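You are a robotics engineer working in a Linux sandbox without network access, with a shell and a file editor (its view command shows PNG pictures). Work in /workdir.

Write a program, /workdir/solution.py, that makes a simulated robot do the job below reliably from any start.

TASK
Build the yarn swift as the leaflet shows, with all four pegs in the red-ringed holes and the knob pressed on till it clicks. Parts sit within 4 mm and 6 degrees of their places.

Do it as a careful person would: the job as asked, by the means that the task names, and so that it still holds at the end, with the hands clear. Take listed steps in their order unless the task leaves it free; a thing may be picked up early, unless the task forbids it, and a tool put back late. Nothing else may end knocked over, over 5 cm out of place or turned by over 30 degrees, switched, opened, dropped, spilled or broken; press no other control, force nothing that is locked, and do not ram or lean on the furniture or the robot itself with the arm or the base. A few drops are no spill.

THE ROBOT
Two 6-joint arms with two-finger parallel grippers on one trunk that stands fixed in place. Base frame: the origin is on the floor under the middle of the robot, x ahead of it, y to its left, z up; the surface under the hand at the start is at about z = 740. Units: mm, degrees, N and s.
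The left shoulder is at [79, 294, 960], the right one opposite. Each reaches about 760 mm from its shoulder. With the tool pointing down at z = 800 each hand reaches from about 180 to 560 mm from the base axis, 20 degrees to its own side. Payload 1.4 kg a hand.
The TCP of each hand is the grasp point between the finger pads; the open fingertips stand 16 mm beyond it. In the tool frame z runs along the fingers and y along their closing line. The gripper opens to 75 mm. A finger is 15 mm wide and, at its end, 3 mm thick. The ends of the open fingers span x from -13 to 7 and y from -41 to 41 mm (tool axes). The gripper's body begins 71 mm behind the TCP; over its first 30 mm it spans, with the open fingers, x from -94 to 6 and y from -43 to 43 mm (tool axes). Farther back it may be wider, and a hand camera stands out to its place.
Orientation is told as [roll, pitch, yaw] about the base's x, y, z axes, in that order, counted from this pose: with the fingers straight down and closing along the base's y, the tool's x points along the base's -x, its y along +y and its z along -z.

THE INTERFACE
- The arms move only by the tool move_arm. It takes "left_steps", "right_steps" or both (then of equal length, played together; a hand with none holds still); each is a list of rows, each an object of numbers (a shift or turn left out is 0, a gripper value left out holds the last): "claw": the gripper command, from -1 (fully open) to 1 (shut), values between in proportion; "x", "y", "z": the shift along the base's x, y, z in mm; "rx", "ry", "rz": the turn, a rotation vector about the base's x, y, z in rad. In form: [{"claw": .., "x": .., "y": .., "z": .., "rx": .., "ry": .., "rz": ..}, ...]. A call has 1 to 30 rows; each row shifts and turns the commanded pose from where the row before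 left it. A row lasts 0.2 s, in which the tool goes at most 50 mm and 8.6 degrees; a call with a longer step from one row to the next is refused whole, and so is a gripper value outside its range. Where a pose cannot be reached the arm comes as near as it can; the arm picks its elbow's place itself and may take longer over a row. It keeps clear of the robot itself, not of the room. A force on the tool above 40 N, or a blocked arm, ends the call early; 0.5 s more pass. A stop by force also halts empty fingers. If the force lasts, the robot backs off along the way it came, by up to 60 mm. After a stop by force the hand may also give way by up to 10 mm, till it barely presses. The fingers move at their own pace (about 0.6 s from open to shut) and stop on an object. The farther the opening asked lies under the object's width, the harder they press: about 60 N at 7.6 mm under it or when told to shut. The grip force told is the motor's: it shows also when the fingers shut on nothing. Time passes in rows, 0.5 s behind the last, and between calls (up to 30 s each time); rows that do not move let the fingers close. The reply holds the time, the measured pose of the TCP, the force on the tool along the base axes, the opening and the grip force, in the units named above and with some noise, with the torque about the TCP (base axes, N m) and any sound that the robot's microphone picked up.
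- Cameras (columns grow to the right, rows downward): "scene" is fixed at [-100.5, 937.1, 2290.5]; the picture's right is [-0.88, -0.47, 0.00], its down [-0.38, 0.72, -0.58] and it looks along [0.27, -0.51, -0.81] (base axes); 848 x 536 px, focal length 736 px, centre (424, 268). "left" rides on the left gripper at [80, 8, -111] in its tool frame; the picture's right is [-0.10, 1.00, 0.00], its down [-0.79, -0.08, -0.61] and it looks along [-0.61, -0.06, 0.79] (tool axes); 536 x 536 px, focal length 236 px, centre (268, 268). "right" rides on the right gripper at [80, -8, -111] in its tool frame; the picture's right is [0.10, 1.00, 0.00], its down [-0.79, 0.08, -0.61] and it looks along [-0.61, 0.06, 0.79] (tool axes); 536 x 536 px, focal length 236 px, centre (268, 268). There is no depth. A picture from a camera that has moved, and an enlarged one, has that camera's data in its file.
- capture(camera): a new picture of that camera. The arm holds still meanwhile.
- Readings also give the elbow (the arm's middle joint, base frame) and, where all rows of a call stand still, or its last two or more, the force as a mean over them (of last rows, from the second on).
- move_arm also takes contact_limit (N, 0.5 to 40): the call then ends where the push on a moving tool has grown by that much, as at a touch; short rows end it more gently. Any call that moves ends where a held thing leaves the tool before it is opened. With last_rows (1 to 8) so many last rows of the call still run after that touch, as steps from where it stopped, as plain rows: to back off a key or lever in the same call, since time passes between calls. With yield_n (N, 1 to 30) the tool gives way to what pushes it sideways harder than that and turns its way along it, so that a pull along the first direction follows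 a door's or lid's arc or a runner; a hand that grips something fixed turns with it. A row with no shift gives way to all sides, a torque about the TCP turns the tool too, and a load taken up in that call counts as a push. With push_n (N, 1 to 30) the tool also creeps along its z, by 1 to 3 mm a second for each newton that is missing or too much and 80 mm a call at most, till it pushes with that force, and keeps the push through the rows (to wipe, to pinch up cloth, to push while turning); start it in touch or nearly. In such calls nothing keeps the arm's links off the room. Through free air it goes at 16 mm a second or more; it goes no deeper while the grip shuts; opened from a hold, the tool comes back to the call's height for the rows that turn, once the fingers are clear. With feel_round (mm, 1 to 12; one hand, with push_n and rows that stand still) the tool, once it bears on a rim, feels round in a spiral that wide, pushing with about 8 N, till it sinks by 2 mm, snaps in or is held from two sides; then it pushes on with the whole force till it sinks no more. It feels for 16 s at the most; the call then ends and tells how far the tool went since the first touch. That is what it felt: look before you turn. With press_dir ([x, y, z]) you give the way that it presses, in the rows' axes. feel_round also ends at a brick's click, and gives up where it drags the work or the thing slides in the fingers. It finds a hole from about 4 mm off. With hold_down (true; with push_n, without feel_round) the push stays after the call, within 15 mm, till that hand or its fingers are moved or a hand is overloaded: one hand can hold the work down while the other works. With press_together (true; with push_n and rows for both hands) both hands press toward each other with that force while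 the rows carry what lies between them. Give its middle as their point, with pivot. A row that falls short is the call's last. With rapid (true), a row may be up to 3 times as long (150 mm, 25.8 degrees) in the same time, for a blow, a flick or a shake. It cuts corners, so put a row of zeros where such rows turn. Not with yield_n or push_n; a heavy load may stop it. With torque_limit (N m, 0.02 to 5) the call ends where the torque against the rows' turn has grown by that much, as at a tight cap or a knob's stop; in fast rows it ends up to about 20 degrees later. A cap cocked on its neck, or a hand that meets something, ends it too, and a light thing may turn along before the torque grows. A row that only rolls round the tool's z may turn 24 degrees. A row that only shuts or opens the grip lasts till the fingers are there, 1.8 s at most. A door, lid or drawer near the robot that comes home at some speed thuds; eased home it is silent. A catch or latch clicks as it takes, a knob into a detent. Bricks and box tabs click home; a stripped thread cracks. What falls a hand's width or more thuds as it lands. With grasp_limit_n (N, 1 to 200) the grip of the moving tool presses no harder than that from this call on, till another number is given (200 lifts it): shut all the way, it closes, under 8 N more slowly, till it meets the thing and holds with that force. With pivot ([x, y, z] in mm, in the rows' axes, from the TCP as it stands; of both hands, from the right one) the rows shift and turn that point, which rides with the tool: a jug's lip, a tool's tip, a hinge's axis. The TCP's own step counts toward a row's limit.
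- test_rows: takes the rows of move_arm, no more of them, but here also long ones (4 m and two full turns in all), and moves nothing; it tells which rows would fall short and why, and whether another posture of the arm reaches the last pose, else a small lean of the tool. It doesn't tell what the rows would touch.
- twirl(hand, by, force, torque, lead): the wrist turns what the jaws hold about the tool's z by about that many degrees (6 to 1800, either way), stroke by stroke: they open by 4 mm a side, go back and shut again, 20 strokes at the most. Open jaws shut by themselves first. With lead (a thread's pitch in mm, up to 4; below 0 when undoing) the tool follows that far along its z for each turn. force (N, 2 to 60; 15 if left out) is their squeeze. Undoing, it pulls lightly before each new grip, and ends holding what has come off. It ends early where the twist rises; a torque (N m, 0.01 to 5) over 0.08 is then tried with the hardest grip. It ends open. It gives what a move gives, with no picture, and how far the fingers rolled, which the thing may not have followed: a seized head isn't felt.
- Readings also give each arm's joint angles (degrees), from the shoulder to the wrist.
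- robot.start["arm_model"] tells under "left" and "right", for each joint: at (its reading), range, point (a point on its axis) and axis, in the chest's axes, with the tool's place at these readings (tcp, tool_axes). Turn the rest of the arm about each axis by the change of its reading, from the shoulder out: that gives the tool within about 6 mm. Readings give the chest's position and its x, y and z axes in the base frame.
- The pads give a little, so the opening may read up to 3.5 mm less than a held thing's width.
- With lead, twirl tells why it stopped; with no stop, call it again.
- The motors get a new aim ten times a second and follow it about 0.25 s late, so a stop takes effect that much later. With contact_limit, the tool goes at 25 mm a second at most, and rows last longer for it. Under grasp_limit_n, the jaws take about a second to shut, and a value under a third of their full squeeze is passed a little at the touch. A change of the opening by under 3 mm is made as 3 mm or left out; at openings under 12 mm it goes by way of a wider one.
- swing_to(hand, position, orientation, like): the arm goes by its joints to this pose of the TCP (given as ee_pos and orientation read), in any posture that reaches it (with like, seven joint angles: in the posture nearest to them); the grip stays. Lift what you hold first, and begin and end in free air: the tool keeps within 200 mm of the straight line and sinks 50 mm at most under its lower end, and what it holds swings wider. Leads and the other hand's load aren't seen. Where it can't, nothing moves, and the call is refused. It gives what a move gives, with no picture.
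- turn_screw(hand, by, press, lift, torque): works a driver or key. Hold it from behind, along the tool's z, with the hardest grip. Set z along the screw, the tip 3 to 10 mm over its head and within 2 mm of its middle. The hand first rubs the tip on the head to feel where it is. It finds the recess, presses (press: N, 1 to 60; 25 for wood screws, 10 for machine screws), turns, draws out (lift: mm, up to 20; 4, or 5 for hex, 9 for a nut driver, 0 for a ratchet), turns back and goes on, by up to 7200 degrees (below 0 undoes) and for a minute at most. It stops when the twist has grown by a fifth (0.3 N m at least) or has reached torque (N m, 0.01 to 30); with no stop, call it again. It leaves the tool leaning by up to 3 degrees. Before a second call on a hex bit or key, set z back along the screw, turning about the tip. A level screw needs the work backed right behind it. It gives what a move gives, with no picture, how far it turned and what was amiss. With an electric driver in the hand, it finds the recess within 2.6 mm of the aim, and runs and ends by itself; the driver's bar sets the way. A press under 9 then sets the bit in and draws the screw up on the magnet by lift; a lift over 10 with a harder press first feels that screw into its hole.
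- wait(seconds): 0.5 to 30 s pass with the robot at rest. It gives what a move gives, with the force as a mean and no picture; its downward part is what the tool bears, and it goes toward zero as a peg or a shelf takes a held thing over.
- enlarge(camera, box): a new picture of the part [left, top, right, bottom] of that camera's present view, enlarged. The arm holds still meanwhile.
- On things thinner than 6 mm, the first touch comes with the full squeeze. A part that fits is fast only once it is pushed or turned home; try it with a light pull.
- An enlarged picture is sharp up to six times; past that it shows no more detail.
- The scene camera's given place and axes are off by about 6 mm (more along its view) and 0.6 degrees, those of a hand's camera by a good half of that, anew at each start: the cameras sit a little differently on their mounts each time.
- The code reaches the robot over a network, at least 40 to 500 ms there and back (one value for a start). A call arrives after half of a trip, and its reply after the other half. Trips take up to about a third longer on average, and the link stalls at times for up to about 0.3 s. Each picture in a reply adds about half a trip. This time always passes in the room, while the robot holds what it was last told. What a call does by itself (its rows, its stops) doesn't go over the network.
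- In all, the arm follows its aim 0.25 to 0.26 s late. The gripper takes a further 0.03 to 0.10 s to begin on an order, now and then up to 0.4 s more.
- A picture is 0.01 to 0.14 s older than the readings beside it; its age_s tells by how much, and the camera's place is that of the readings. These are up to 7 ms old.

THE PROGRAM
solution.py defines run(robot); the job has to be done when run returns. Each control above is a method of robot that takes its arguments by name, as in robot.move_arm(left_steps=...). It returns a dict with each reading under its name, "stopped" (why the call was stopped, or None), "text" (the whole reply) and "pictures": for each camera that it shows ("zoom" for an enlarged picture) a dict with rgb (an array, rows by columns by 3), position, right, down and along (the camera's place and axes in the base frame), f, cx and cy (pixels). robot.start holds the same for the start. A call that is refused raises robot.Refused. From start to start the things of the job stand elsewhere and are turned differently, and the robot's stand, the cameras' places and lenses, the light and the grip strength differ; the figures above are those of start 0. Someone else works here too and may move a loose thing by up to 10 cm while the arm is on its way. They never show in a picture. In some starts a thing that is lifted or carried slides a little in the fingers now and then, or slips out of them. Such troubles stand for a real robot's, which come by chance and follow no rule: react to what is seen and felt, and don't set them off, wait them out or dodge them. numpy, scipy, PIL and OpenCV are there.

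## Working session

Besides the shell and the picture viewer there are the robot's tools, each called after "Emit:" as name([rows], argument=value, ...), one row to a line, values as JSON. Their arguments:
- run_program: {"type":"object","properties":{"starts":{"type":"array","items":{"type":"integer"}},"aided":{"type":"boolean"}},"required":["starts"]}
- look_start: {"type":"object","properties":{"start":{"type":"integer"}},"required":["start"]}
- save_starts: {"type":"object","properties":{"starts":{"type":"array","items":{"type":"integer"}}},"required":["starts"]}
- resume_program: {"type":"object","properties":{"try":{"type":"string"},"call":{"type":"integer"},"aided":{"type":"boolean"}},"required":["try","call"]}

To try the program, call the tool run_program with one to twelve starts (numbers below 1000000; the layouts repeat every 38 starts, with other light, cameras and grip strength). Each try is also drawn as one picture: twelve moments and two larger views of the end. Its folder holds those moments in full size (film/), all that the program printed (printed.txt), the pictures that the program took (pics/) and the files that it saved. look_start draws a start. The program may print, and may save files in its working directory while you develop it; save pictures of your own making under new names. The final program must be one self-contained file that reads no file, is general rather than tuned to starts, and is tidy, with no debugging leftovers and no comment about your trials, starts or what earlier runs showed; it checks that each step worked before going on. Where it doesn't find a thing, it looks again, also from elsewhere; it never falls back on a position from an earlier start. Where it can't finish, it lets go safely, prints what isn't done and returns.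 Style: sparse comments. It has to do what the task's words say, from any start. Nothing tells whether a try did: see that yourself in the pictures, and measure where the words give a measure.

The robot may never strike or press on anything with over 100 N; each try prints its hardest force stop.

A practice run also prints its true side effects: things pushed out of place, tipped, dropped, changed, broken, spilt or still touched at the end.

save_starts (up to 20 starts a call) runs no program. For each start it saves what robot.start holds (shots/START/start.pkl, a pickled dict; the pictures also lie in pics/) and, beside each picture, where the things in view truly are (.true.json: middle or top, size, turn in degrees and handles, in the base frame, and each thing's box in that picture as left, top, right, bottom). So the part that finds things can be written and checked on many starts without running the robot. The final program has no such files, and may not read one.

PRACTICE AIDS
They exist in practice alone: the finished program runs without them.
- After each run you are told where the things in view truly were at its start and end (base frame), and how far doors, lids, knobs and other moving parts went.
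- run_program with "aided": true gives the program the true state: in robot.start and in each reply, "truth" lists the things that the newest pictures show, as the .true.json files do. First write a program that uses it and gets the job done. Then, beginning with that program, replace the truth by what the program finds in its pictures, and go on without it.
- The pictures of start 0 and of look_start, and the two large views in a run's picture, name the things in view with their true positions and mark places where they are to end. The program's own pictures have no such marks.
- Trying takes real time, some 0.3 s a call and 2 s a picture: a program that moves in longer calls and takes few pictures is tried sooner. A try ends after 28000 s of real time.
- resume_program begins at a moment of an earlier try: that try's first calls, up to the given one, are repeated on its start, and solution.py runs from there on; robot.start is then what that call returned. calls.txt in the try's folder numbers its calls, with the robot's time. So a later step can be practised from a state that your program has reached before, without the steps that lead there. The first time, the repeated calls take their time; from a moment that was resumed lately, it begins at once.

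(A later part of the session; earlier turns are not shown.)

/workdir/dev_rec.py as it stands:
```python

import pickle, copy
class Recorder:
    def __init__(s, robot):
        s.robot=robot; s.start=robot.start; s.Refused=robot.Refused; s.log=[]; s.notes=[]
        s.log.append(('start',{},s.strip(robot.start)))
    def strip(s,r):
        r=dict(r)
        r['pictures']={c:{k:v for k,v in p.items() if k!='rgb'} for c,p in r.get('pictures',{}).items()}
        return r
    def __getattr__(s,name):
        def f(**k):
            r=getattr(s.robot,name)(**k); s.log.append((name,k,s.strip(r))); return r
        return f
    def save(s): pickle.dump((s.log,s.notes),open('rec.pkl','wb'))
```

```bash
cd /workdir && ls && cat build.sh && wc -l src/*.py && cat src/10_geom.py src/20_kin.py
```

```text
build.sh
cal.pkl
dev.py
dev_rec.py
ex1.py
ex2.py
ex3.py
ex4.py
ex_base.py
grid.py
kin.py
layouts.pkl
mont.py
mounts.pkl
pics
runs
shots
solution.py
src
start0
t1.py
t10.py
t11.py
t12.py
t13.py
t14.py
t15.py
t16.py
t17.py
t18.py
t19.py
t2.py
t20.py
t21.py
t3.py
t4.py
t5.py
t6.py
t7.py
t8.py
t9.py
views.pkl
#!/bin/bash
# build.sh [experiment file]
cd /workdir
if [ -n "$1" ]; then cat src/[0-8]*.py dev_rec.py $1 > solution.py; else cat src/*.py > solution.py; fi
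python -c "import ast;ast.parse(open('solution.py').read())" && wc -l solution.py
   93 src/10_geom.py
  140 src/20_kin.py
  117 src/30_grid.py
  183 src/40_shapes.py
  208 src/50_arm.py
  259 src/60_plan.py
 1000 total
"""Builds the yarn swift. Lengths are mm in the frame of the board's printed grid, z = 0 on its top."""
import cv2
import numpy as np
from scipy.spatial import ConvexHull
from scipy.spatial.transform import Rotation

HANDS = ('left', 'right')
DOWN = np.diag([-1., 1., -1.])
UP = np.array([0., 0., 1.])
DEG = np.pi / 180
norm = np.linalg.norm
inv = np.linalg.inv


class Failed(Exception):
    pass


def rot(v):
    v = np.asarray(v, float)
    a = norm(v, axis=-1)[..., None, None] + 1e-12
    K = np.zeros(v.shape + (3,))
    K[..., [2, 0, 1], [1, 2, 0]] = v
    K = (K - np.swapaxes(K, -1, -2)) / a
    return np.eye(3) + np.sin(a) * K + (1 - np.cos(a)) * (K @ K)


def rotvec(R):
    return Rotation.from_matrix(R).as_rotvec()


def rz(deg):
    return rot(np.multiply.outer(deg, UP) * DEG)


def pose(R=np.eye(3), p=(0, 0, 0)):
    R, p = np.asarray(R, float), np.asarray(p, float)
    M = np.zeros(np.broadcast_shapes(R.shape[:-2], p.shape[:-1]) + (4, 4))
    M[..., :3, :3], M[..., :3, 3], M[..., 3, 3] = R, p, 1
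    return M


def flat(x, y, z=0., yaw=0.):
    return pose(rz(yaw), (x, y, z))


def apply(M, X):
    X = np.asarray(X, float)
    if M.ndim == 2:
        return X @ M[:3, :3].T + M[:3, 3]
    return X @ np.swapaxes(M[..., :3, :3], -1, -2) + M[..., None, :3, 3]


def shifted(M, d):
    return pose(M[..., :3, :3], M[..., :3, 3] + d)


def nudged(M, x, about=None):
    about = M[:3, 3] if about is None else about
    R = rot(x[3:6])
    return pose(R @ M[:3, :3], R @ (M[:3, 3] - about) + about + x[:3])


def gap(A, B):
    """Shift and turn that take pose B to pose A."""
    return np.concatenate([A[..., :3, 3] - B[..., :3, 3],
                           rotvec(A[..., :3, :3] @ np.swapaxes(B[..., :3, :3], -1, -2))], -1)


def dot(a, b):
    return (a * b).sum(-1)


def unit(v):
    return v / (norm(v, axis=-1, keepdims=True) + 1e-12)


def orthonormal(R):
    u, _, v = np.linalg.svd(R)
    return u @ v


def wrap(a, period=360.):
    return (a + period / 2) % period - period / 2


def yaw_of(M):
    return np.arctan2(M[..., 1, 0], M[..., 0, 0]) / DEG


def tilt_of(M):
    return np.arccos(np.clip(M[2, 2], -1, 1)) / DEG


JOINTS = [0, 1, 3, 4, 5, 6]
LEAST_BEND = 16 * DEG


class Chain:
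    """An arm's nominal kinematics in the base frame."""

    def __init__(self, start, hand):
        m = start['arm_model'][hand]
        chest = np.array(start['chest position'])
        self.zero = np.array(m['at'])[JOINTS] * DEG
        self.low, self.high = np.array(m['range'])[JOINTS].T * DEG
        self.point = np.array(m['point'])[JOINTS] + chest
        self.axis = unit(np.array(m['axis'])[JOINTS])
        self.tool = pose(orthonormal(np.array(m['tool_axes']).T), np.array(m['tcp']) + chest)
        M, axes, P = self.frames(np.array([0, 0, 0, 0, np.pi / 2, 0]))
        wrist = P[4] + axes[4] * ((P[5] - P[4]) @ axes[4])
        self.wrist = apply(inv(M), wrist)
        self.links = np.diff([P[0] * [1, 1, 0], P[1], P[2], P[3], wrist], axis=0) @ [1, 0, 1j]
        self.mirror = -np.sign(self.axis[0, 2])

    def frames(self, q):
        R = rot(self.axis * (q - self.zero)[..., None])
        steps = pose(R, self.point - np.einsum('...ij,...j->...i', R, self.point))
        M = steps[..., 0, :, :]
        links = [M]
        for j in range(1, 6):
            M = M @ steps[..., j, :, :]
            links.append(M)
        links = np.stack(links, -3)
        axes = np.einsum('...ij,...j->...i', links[..., :3, :3], self.axis)
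        points = np.einsum('...ij,...j->...i', links[..., :3, :3], self.point) + links[..., :3, 3]
        return M @ self.tool, axes, points

    def fk(self, q):
        return self.frames(q)[0]

    def jacobian(self, q):
        M, axes, points = self.frames(q)
        return M, np.swapaxes(np.concatenate([np.cross(axes, M[..., None, :3, 3] - points), axes], -1), -1, -2)

    def ik(self, M):
        """The angles that reach pose M or come near it, and the degrees they have to spare (below 0: out of reach)."""
        x, z = M[..., :3, 0], M[..., :3, 2]
        W = M[..., :3, :3] @ self.wrist + M[..., :3, 3] - self.point[0] * [1, 1, 0]
        out = unit(W * [1, 1, 0])
        left = np.cross(UP, out)
        roll_axis = unit(np.cross(z, left))
        pitch = np.pi - np.arctan2(roll_axis[..., 2], dot(roll_axis, out))
        shoulder, upper, fore, hand = self.links
        span = dot(W, out) + 1j * W[..., 2] - shoulder - hand * np.exp(-1j * pitch)
        c = (abs(span) ** 2 - abs(upper) ** 2 - abs(fore) ** 2) / (2 * abs(upper * fore))
        elbow = np.angle(fore / upper) + np.arccos(np.clip(c, -1, np.cos(LEAST_BEND)))
        lift = np.angle((upper + fore * np.exp(-1j * elbow)) / span)
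        q = np.stack([-self.mirror * np.arctan2(out[..., 1], out[..., 0]), lift, elbow, pitch - lift - elbow,
                      np.arccos(np.clip(-self.mirror * dot(z, left), -1, 1)),
                      self.mirror * np.arctan2(dot(x, np.cross(z, roll_axis)), -dot(x, roll_axis))], -1)
        spare = np.minimum(np.minimum(q - self.low, self.high - q).min(-1) / DEG, (np.cos(LEAST_BEND) - c) * 100)
        return np.clip(q, self.low, self.high), spare

    def gravity(self, q):
        M, axes, P = self.frames(q)
        hand = M[..., :3, 3] + M[..., :3, :3] @ np.array([-40., 0, -105])
        masses = ((2, (P[..., 1, :] + P[..., 2, :]) / 2, 1.2), (3, (P[..., 2, :] + P[..., 3, :]) / 2, 1.),
                  (4, (P[..., 3, :] + P[..., 4, :]) / 2, .45), (5, P[..., 5, :], .4), (6, hand, .8))
        torque = np.zeros(q.shape)
        for n, x, kg in masses:
            torque[..., :n] -= (axes * np.cross(x[..., None, :] - P, UP)).sum(-1)[..., :n] * kg * 9.81e-3
        return torque


def nominal_mount(hand):
    s = 1 if hand == 'left' else -1
    axes = [[-.0978 * s, .9952, 0], [-.7869, -.0774 * s, -.6123], [-.6093, -.0599 * s, .7906]]
    return pose(orthonormal(np.array(axes).T), (80, 8 * s, -111))


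class Calibration:
    """Learns from the hand cameras where the board lies and how the links differ from the motors' readings."""
    # per arm: joint offsets, camera turn and shift, flex under weight, play by direction, play by weight
    MEAN = np.r_[np.zeros(12), 0, .05, .03, .3, 0, 0, -.12, -.04, 0, -.04, -.08, -.04, 0, 0, 0, .13, .2, 0]
    SPREAD = np.r_[1.2, 1, 1, 3, 2, 3, [.4] * 3, 3, 3, 5, .01, .05, .08, .3, .5, .01, [.05] * 6, .01, .05, .05, .1, .15, .05]

    def __init__(self, chains, board):
        self.chains, self.guess = chains, board
        self.mean = np.r_[np.zeros(6), self.MEAN, self.MEAN]
        self.spread = np.r_[25, 25, 4, .3, .5, 2, self.SPREAD, self.SPREAD]
        self.x = self.mean.copy()
        self.views = {h: [] for h in HANDS}

    def own(self, hand):
        first = 6 + 30 * HANDS.index(hand)
        return np.arange(first, first + 30)

    def board(self, x=None):
        x = self.x if x is None else x
        return self.guess @ pose(rot(x[..., 3:6] * DEG), x[..., :3])

    def bend(self, hand, torque, way, x=None):
        a = (self.x if x is None else x)[..., self.own(hand)]
        return (a[..., :6] + a[..., 12:18] * torque + a[..., 18:24] * way + a[..., 24:] * np.tanh(torque / .1)) * DEG

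    def mount(self, hand, x=None):
        a = (self.x if x is None else x)[..., self.own(hand)]
        return nominal_mount(hand) @ pose(rot(a[..., 6:9] * DEG), a[..., 9:12])

    def camera(self, hand, q, way, torque=None, x=None):
        chain = self.chains[hand]
        torque = chain.gravity(q) if torque is None else torque
        return inv(self.board(x)) @ chain.fk(q + self.bend(hand, torque, way, x)) @ self.mount(hand, x)

    def motors(self, hand, camera, way):
        chain = self.chains[hand]
        link, spare = chain.ik(self.board() @ camera @ inv(self.mount(hand)))
        q = link - self.bend(hand, chain.gravity(link), way)
        return q, np.minimum(spare, np.minimum(q - chain.low, chain.high - q).min(-1) / DEG)

    def learn(self, hand, q, way, C, info):
        noise = inv(info) + np.diag(np.r_[.4, .4, .3, [.08 * DEG] * 3] ** 2)
        views = self.views[hand]
        views[:] = [v for v in views if np.abs(v[0] - q).max() > 2 * DEG][-45:]
        views.append((q, way.copy(), self.chains[hand].gravity(q), C, np.linalg.cholesky(inv(noise)).T))
        for _ in range(3 if len(views) < 6 else 1):
            H = np.diag(self.spread ** -2.)
            g = (self.mean - self.x) / self.spread ** 2
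            for h in HANDS:
                if not self.views[h]:
                    continue
                qs, ways, torques, Cs, Ls = map(np.array, zip(*self.views[h]))
                free = np.r_[np.arange(6), self.own(h)]
                xs = np.vstack([self.x, self.x + 1e-3 * np.eye(len(self.x))[free]])[:, None]
                E = self.camera(h, qs, ways, torques, xs)
                r = np.einsum('nij,knj->kni', Ls, gap(E.reshape(-1, 4, 4), np.tile(Cs, (len(E), 1, 1))).reshape(len(E), -1, 6))
                w = 1 / np.sqrt(1 + (r[0] ** 2).sum(1, keepdims=True) / 40) if len(qs) > 5 else 1
                J = ((r[1:] - r[0]) * w).reshape(len(free), -1) / 1e-3
                H[np.ix_(free, free)] += J @ J.T
                g[free] -= J @ (r[0] * w).ravel()
            self.x = self.x + np.linalg.solve(H, g)
```

```bash
cd /workdir && cat src/30_grid.py src/40_shapes.py
```

```text
GRID_LINE = np.array([25., 0.])
BOARD_HALF = np.array([185., 480.])


def blue_mask(rgb):
    r, g, b = np.moveaxis(rgb.astype('f4') + 4, -1, 0)
    return (b > 1.27 * r) & (g > 1.07 * r) & (b > 1.08 * g) & (b < 1.75 * g)


def sample(image, uv):
    p = (uv.reshape(-1, 2) - .5).astype('f4')
    n = len(p)
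    p = np.vstack([p, np.zeros((256 - n % 256, 2), 'f4')]).reshape(-1, 256, 2)
    out = cv2.remap(image, p[..., 0], p[..., 1], cv2.INTER_LINEAR, borderMode=cv2.BORDER_REPLICATE)
    return out.reshape((-1,) + image.shape[2:])[:n].reshape(uv.shape[:-1] + image.shape[2:])


class View:
    """A picture with its camera's pose C in the board's frame."""

    def __init__(self, picture, C, camera):
        self.picture, self.rgb, self.f, self.C, self.camera = picture, picture['rgb'], picture['f'], C, camera
        self.centre = np.array([picture['cx'], picture['cy']])
        self.size = np.array(self.rgb.shape[1::-1])
        self.info = self.tones = None
        self.screens = []

    def project(self, X):
        c = (np.asarray(X, float) - self.C[:3, 3]) @ self.C[:3, :3]
        return c[..., :2] / np.maximum(c[..., 2:], 1) * self.f + self.centre

    def depth(self, X):
        return (X - self.C[:3, 3]) @ self.C[:3, 2]

    def rays(self, uv):
        return np.concatenate([(uv - self.centre) / self.f, np.ones(uv.shape[:-1] + (1,))], -1)

    def on_plane(self, uv, z=0.):
        w = self.rays(uv) @ self.C[:3, :3].T
        t = (z - self.C[2, 3]) / np.minimum(w[..., 2:], -1e-3)
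        return self.C[:3, 3] + w * t

    def inside(self, uv, margin=0):
        return ((uv > margin) & (uv < self.size - margin)).all(-1)

    def line_points(self):
        """Points on thin light lines in blue surroundings, with their normals and contrast."""
        s = float(np.clip(.35 * self.f * max(.5, -self.C[2, 2]) / self.C[2, 3], 1, 3))
        g = cv2.GaussianBlur(np.log(self.rgb[..., :2].astype('f4').mean(-1) + 8), (0, 0), s)
        gx, gy, xx, yy, xy = [cv2.Sobel(g, -1, i, j, scale=k) for i, j, k in
                              ((1, 0, 1 / 8), (0, 1, 1 / 8), (2, 0, 1 / 4), (0, 2, 1 / 4), (1, 1, 1 / 4))]
        sxx, syy, sxy = [cv2.GaussianBlur(m, (0, 0), .7 * s) for m in (xx, yy, xy)]
        angle = np.arctan2(-2 * sxy, syy - sxx) / 2
        nx, ny = np.cos(angle), np.sin(angle)
        curve = xx * nx * nx + 2 * xy * nx * ny + yy * ny * ny
        t = -(gx * nx + gy * ny) / np.minimum(curve, -1e-9)
        blue = blue_mask(cv2.GaussianBlur(self.rgb, (0, 0), 1.5 * s))
        noise = 1.48 * np.median(np.abs(curve[blue])) if blue.any() else 1
        ok = blue & (np.abs(t) < .55) & (-curve > max(2.2 * noise, .004 / s ** 2))
        n = np.c_[nx[ok], ny[ok]]
        uv = np.argwhere(ok)[:, ::-1] + .5 + n * t[ok][:, None]
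        d, blue = 3 * s + .5, blue.astype('f4')
        left, right = sample(g, uv + n * d), sample(g, uv - n * d)
        height = sample(g, uv) - np.maximum(left, right)
        good = ((sample(blue, uv + n * (d + 1)) > .9) & (sample(blue, uv - n * (d + 1)) > .9) & (height > .01)
                & (np.abs(left - right) < height + .01) & self.inside(uv, d))
        return uv[good], n[good], height[good]

    def locate(self, wide=False):
        """Corrects the camera's pose by the grid lines; tells whether that worked."""
        uv, n, height = self.line_points()
        X = self.on_plane(uv)
        run = np.abs(self.on_plane(uv + n[:, ::-1] * [-1, 1]) - X)[:, :2]
        keep = (run.min(1) < .45 * run.max(1)) & (self.depth(X) < max(600, 2.2 * self.C[2, 3]))
        if keep.sum() < 60:
            return False
        rays, axis = self.rays(uv[keep]), run.argmin(1)[keep]
        strength = np.minimum(height[keep] / np.median(height[keep]), 1.5)
        C = self.coarse_pose(rays, axis, strength) if wide else self.C.copy()
        prior = np.diag([.02] * 3 + [300.] * 3) if wide else np.diag([.3] * 3 + [2e4] * 3)
        first, each = C.copy(), np.arange(len(rays))
        for scale in [8, 8, 5, 5] * wide + [4, 3, 2, 2, 1, 1, .6, .4, .3, .3, .3]:
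            w = rays @ C[:3, :3].T
            t = -C[2, 3] / np.minimum(w[:, 2], -1e-3)
            lever = w * t[:, None]
            r = wrap(C[axis, 3] + lever[each, axis] - GRID_LINE[axis], 50)
            G = np.eye(3)[axis]
            G[:, 2] = t * w[each, axis] / C[2, 3]
            J = np.c_[G, np.cross(lever, G)]
            sigma = np.hypot(.3 * norm(G, axis=1) * t / self.f, .04)
            weight = strength / (1 + (r / np.maximum(scale, 1.5 * sigma)) ** 2) ** 2 / sigma ** 2 / 8
            H = J.T @ (J * weight[:, None]) + prior
            C = nudged(C, -np.linalg.solve(H, J.T @ (weight * r) + prior @ gap(C, first)))
        on_line = np.abs(r) < np.maximum(.4, 2.5 * sigma)
        if on_line.mean() < .45 or min(on_line[axis == k].sum() for k in (0, 1)) < 25:
            return False
        self.C, self.info = C, H
        return True

    def coarse_pose(self, rays, axis, strength):
        pick = np.linspace(0, len(rays) - 1, 700).astype(int)
        rays, axis, strength, C = rays[pick], axis[pick], strength[pick], self.C
        steps = np.arange(-7.5, 8, 2.5) * DEG * min(1, 400 / C[2, 3])
        Rs = rot(np.stack(np.meshgrid(steps, steps, steps), -1).reshape(-1, 3)) @ C[:3, :3]
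        w = np.einsum('kij,nj->kni', Rs, rays)
        slope = np.where(axis == 0, w[..., 0], w[..., 1]) / np.maximum(-w[..., 2], .05)
        best = None
        for z in C[2, 3] + np.arange(-14, 15, 7):
            waves = np.exp(2j * np.pi * slope * z / 50) * strength
            sums = np.stack([waves[:, axis == k].sum(1) for k in (0, 1)], 1)
            k = np.abs(sums).sum(1).argmax()
            if best is None or np.abs(sums[k]).sum() > np.abs(best[0]).sum():
                best = sums[k], Rs[k], z
        xy = C[:2, 3] + wrap(GRID_LINE - np.angle(best[0]) * 25 / np.pi - C[:2, 3], 50)
        return pose(best[1], np.r_[xy, best[2]])



def box(low, high):
    """A convex solid as rows (normal, offset) with normal . x <= offset inside."""
    return np.c_[np.r_[np.eye(3), -np.eye(3)], np.r_[high, np.negative(low)]]


def hull(points):
    return np.unique(np.round(ConvexHull(points).equations, 4), axis=0) * [1, 1, 1, -1]


def placed(solid, M):
    n = solid[:, :3] @ M[:3, :3].T
    return np.c_[n, solid[:, 3] + n @ M[:3, 3]]


def circle(n):
    a = (np.arange(n) + .5) * 2 * np.pi / n
    return np.c_[np.cos(a), np.sin(a), np.zeros(n)]


def hidden(X, eye, solids, grow):
    out = np.zeros(len(X), bool)
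    for solid in solids:
        room = solid[:, 3] + grow - solid[:, :3] @ eye
        rate = (X - eye) @ solid[:, :3].T
        t = room / np.where(np.abs(rate) < 1e-9, 1e-9, rate)
        out |= np.where(rate < 0, t, 0).max(1) < np.where(rate < 0, 1, np.minimum(t, 1)).min(1)
    return out


class Shape:
    """Edges to be seen and convex solids, in a frame at the middle of the underside."""

    def __init__(self, colour, lines=(), circles=(), profile=(), solids=()):
        self.colour, self.lines, self.circles = colour, np.array(lines, float), list(circles)
        self.profile, self.solids = np.array(profile, float), list(solids)
        for (r0, z0, _), (r1, z1, _) in zip(self.profile[:-1], self.profile[1:]):
            if z1 > z0:
                self.solids.append(hull(np.r_[circle(20) * r0 + UP * z0, circle(20) * r1 + UP * z1]))
        if len(self.profile):
            r, z = self.profile[:, :2].max(0)
            self.size = np.array([2 * r, 2 * r, z])
        else:
            self.size = np.round(np.ptp(self.lines.reshape(-1, 3), axis=0))
        self.round = len(self.profile) > 0

    def contour(self, eye, step):
        """Points on the edges and on the outline seen from eye, with their directions and edge numbers."""
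        pieces = []

        def line(a, b):
            n = max(1, int(norm(b - a) / step))
            pieces.append((a + (b - a) * (np.arange(n)[:, None] + .5) / n, np.tile(unit(b - a), (n, 1))))

        for a, b in self.lines:
            line(a, b)
        for x, z, r in self.circles:
            e = circle(max(10, int(2 * np.pi * r / step)))
            pieces.append((e * r + [x, 0, z], np.cross(UP, e)))
        slopes = unit(np.diff(self.profile[:, :2], axis=0)[:, ::-1] * [1, -1]) if self.round else ()
        for i in range(1, len(slopes)):
            r, z, crease = self.profile[i]
            e = circle(max(10, int(2 * np.pi * r / step)))
            X = e * r + UP * z
            below, above = [((e * nr + UP * nz) * (eye - X)).sum(1) > 0 for nr, nz in slopes[i - 1:i + 1]]
            shown = (below != above) | (below & (crease > 0))
            pieces.append((X[shown], np.cross(UP, e)[shown]))
        for (nr, nz), (r0, z0, _), (r1, z1, _) in zip(slopes, self.profile[:-1], self.profile[1:]):
            c = (nr * r0 - nz * (eye[2] - z0)) / (nr * norm(eye[:2]) + 1e-9)
            for s in (1, -1):
                if abs(c) < 1 and z1 > z0:
                    a = np.arctan2(eye[1], eye[0]) + s * np.arccos(c)
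                    e = np.array([np.cos(a), np.sin(a), 0])
                    line(e * r0 + UP * z0, e * r1 + UP * z1)
                else:
                    pieces.append((np.zeros((0, 3)), np.zeros((0, 3))))
        X, D = [np.concatenate(p) for p in zip(*pieces)]
        number = np.concatenate([np.full(len(p[0]), i) for i, p in enumerate(pieces)])
        seen = ~hidden(X, eye, self.solids, -.12)
        return X[seen], D[seen], number[seen]


def bar(colour, length, width, height, notch=0., up=True, circles=()):
    a, b, n, h = length / 2 - .1, width / 2 - .1, notch / 2, height
    low, mid, top = .2, h / 2 - .2, h - .2
    side = [(-a, low), (a, low), (a, top)] + [(n, top), (n, mid), (-n, mid), (-n, top)] * (notch > 0) + [(-a, top)]
    side = [(x, z if up else h - z) for x, z in side]
    lines = [((x, -b, z), (x, b, z)) for x, z in side]
    lines += [((x, y, z), (u, y, w)) for y in (-b, b) for (x, z), (u, w) in zip(side, side[1:] + side[:1])]
    solids = [box((-a, -b, low), (-n, b, top)), box((n, -b, low), (a, b, top)),
              box((-a, -b, low if up else h - mid), (a, b, mid if up else top))]
    return Shape(colour, lines, circles, solids=solids)


def turned(colour, profile, bore=0.):
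    top = profile[-1][1]
    return Shape(colour, circles=[(0, top, bore / 2)] * (bore > 0), profile=[(0, 0, 0)] + profile + [(0, top, 0)])


RED_HOLE = 155.
RINGS = [(s * x, z, r) for s in (1, -1) for x in (110, RED_HOLE, 200) for z, r in ((18.2, 12.3), (18.2, 6.4), (17.9, 4.9))]
PEGS = ('peg 1', 'peg 2', 'peg 3', 'peg 4')
SHAPES = {
    'lower foot': bar('dark', 240, 40, 24, 41, True, [(0, 11.8, 6.3)]),
    'upper foot': bar('dark', 240, 40, 24, 41, False, [(0, 23.9, 6.4)]),
    'lower arm': bar('light', 440, 32, 18, 33, True, [(0, 8.8, 6.4)] + RINGS),
    'upper arm': bar('light', 440, 32, 18, 33, False, [(0, 17.9, 6.45)] + RINGS),
    'block': bar('light', 250, 50, 20),
    'riser': turned('light', [(21, 0, 1), (21, 9, 1), (16, 14, 1), (16, 24, 1), (19, 27, 1), (19, 30, 1)], 12.4),
    'ring': turned('brass', [(17.5, 0, 1), (17.5, 7, 1), (16.5, 8, 0)], 12.4),
    'knob': turned('red', [(11, 0, 0), (14, 3, 0), (14, 14, 0), (11, 20, 1), (1, 22, 0)]),
    'spindle': turned('steel', [(4.8, 0, 0), (6, 1.5, 0), (6, 77, 0), (5.4, 78, 1), (4, 78, 0), (4, 87.2, 0), (2.9, 88.9, 1)]),
    'peg': turned('dark', [(3.5, 0, 0), (4.6, 1.5, 0), (4.6, 13, 0), (8.1, 13, 0), (8.1, 16, 0), (6.8, 30, 0), (6.8, 80, 0),
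                           (9, 96, 0), (7.2, 102, 1), (1, 104, 0)]),
}
SHAPES.update({name: SHAPES['peg'] for name in PEGS})


def edge_candidates(view, uv, normal, reach):
    """Offsets and strengths of the three clearest edges along each normal."""
    if view.tones is None:
        view.tones = cv2.GaussianBlur((view.rgb.astype('f4') + 20) ** 2.2, (0, 0), .7)
    offsets = np.arange(-reach - 2, reach + 3)
    along = normal[:, ::-1] * [-1, 1]
    points = uv[:, None] + offsets[:, None] * normal[:, None]
    tones = np.mean([sample(view.tones, points + k * along[:, None]) for k in (-1.5, 0, 1.5)], 0)
    slope = (tones[:, 2:] - tones[:, :-2]) / 2
    g = norm(slope, axis=-1)
    a, b, c = g[:, :-2], g[:, 1:-1], g[:, 2:]
    ratio = slope[:, 1:-1] / tones[:, 2:-2] / 2.2
    strength = np.sqrt(ratio.mean(-1) ** 2 + 3 * ratio.var(-1))
    peak = np.where((b > a) & (b >= c), strength, 0)
    where = offsets[2:-2] + np.clip((a - c) / np.minimum(2 * (a - 2 * b + c), -1e-6), -.5, .5)
    best = np.argsort(-peak, 1)[:, :3]
    return np.take_along_axis(where, best, 1), np.take_along_axis(peak, best, 1)


class Fit:
    def __init__(self, M, info, support, count, marks):
        self.M, self.info, self.support, self.count, self.marks = M, info, support, count, marks


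def fit(shape, M, spread, views, others=(), reach=4.):
    """The pose near M at which the shape's edges match the views. spread: mm and degrees, or an information matrix."""
    prior = np.diag((np.array(spread) * ([1] * 3 + [DEG] * 3)) ** -2.) if np.ndim(spread) == 1 else spread
    first, H, marks = M, prior, []
    for width in (reach, max(reach / 2.5, .8), .5):
        marks = []
        for view in views:
            eye = view.C[:3, 3]
            per_mm = view.f / max(60, np.sort(view.depth(apply(M, shape.size * [[.3, 0, 1], [0, 0, .5], [-.3, 0, 1]])))[0])
            X, D, number = shape.contour(apply(inv(M), eye), max(4 / per_mm, shape.size.max() / 250))
            P = apply(M, X)
            uv = view.project(P)
            run = view.project(P + D @ M[:3, :3].T) - uv
            ok = view.inside(uv, 4) & (view.depth(P) > 40) & (norm(run, axis=1) > .25 * view.f / view.depth(P))
            ok[ok] = ~(hidden(P[ok], eye, others, -.2) | hidden(P[ok], eye, view.screens, .8))
            if ok.sum() < 4:
                continue
            normal = unit(run[ok])[:, ::-1] * [1, -1]
            soft = max(width * per_mm, 2.5)
            where, strength = edge_candidates(view, uv[ok], normal, int(1.3 * soft + 1))
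            marks.append(dict(view=view, X=X[ok], uv=uv[ok], normal=normal, where=where, number=number[ok], soft=soft,
                              trust=strength ** 2 / (strength ** 2 + .03 ** 2) * (1 + np.minimum(strength, .2) * 5) / 2))
        for anneal in (.6, .45, .35, .3, .3):
            H, g = prior.copy(), prior @ gap(M, first)
            for m in marks:
                view, P = m['view'], apply(M, m['X'])
                uv, n = view.project(P), m['normal']
                r = ((uv - m['uv']) * n).sum(1)[:, None] - m['where']
                w = m['trust'] * np.exp(-r ** 2 / (2 * (anneal * m['soft']) ** 2))
                total = w.sum(1) + 1e-9
                m['miss'], m['weight'] = (w * r).sum(1) / total, total / (total + .15)
                G = np.c_[n * view.f, -((uv - view.centre) * n).sum(1)] / view.depth(P)[:, None] @ view.C[:3, :3].T
                J = np.c_[G, np.cross(P - M[:3, 3], G)]
                weight = m['weight'] / (.3 * m['soft']) ** 2 / 4
                H += J.T @ (J * weight[:, None])
                g += J.T @ (weight * m['miss'])
            M = nudged(M, -np.linalg.solve(H, g))
    count = sum(len(m['X']) for m in marks)
    return Fit(M, H, sum(m['weight'].sum() for m in marks) / max(count, 1), count, marks)
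```

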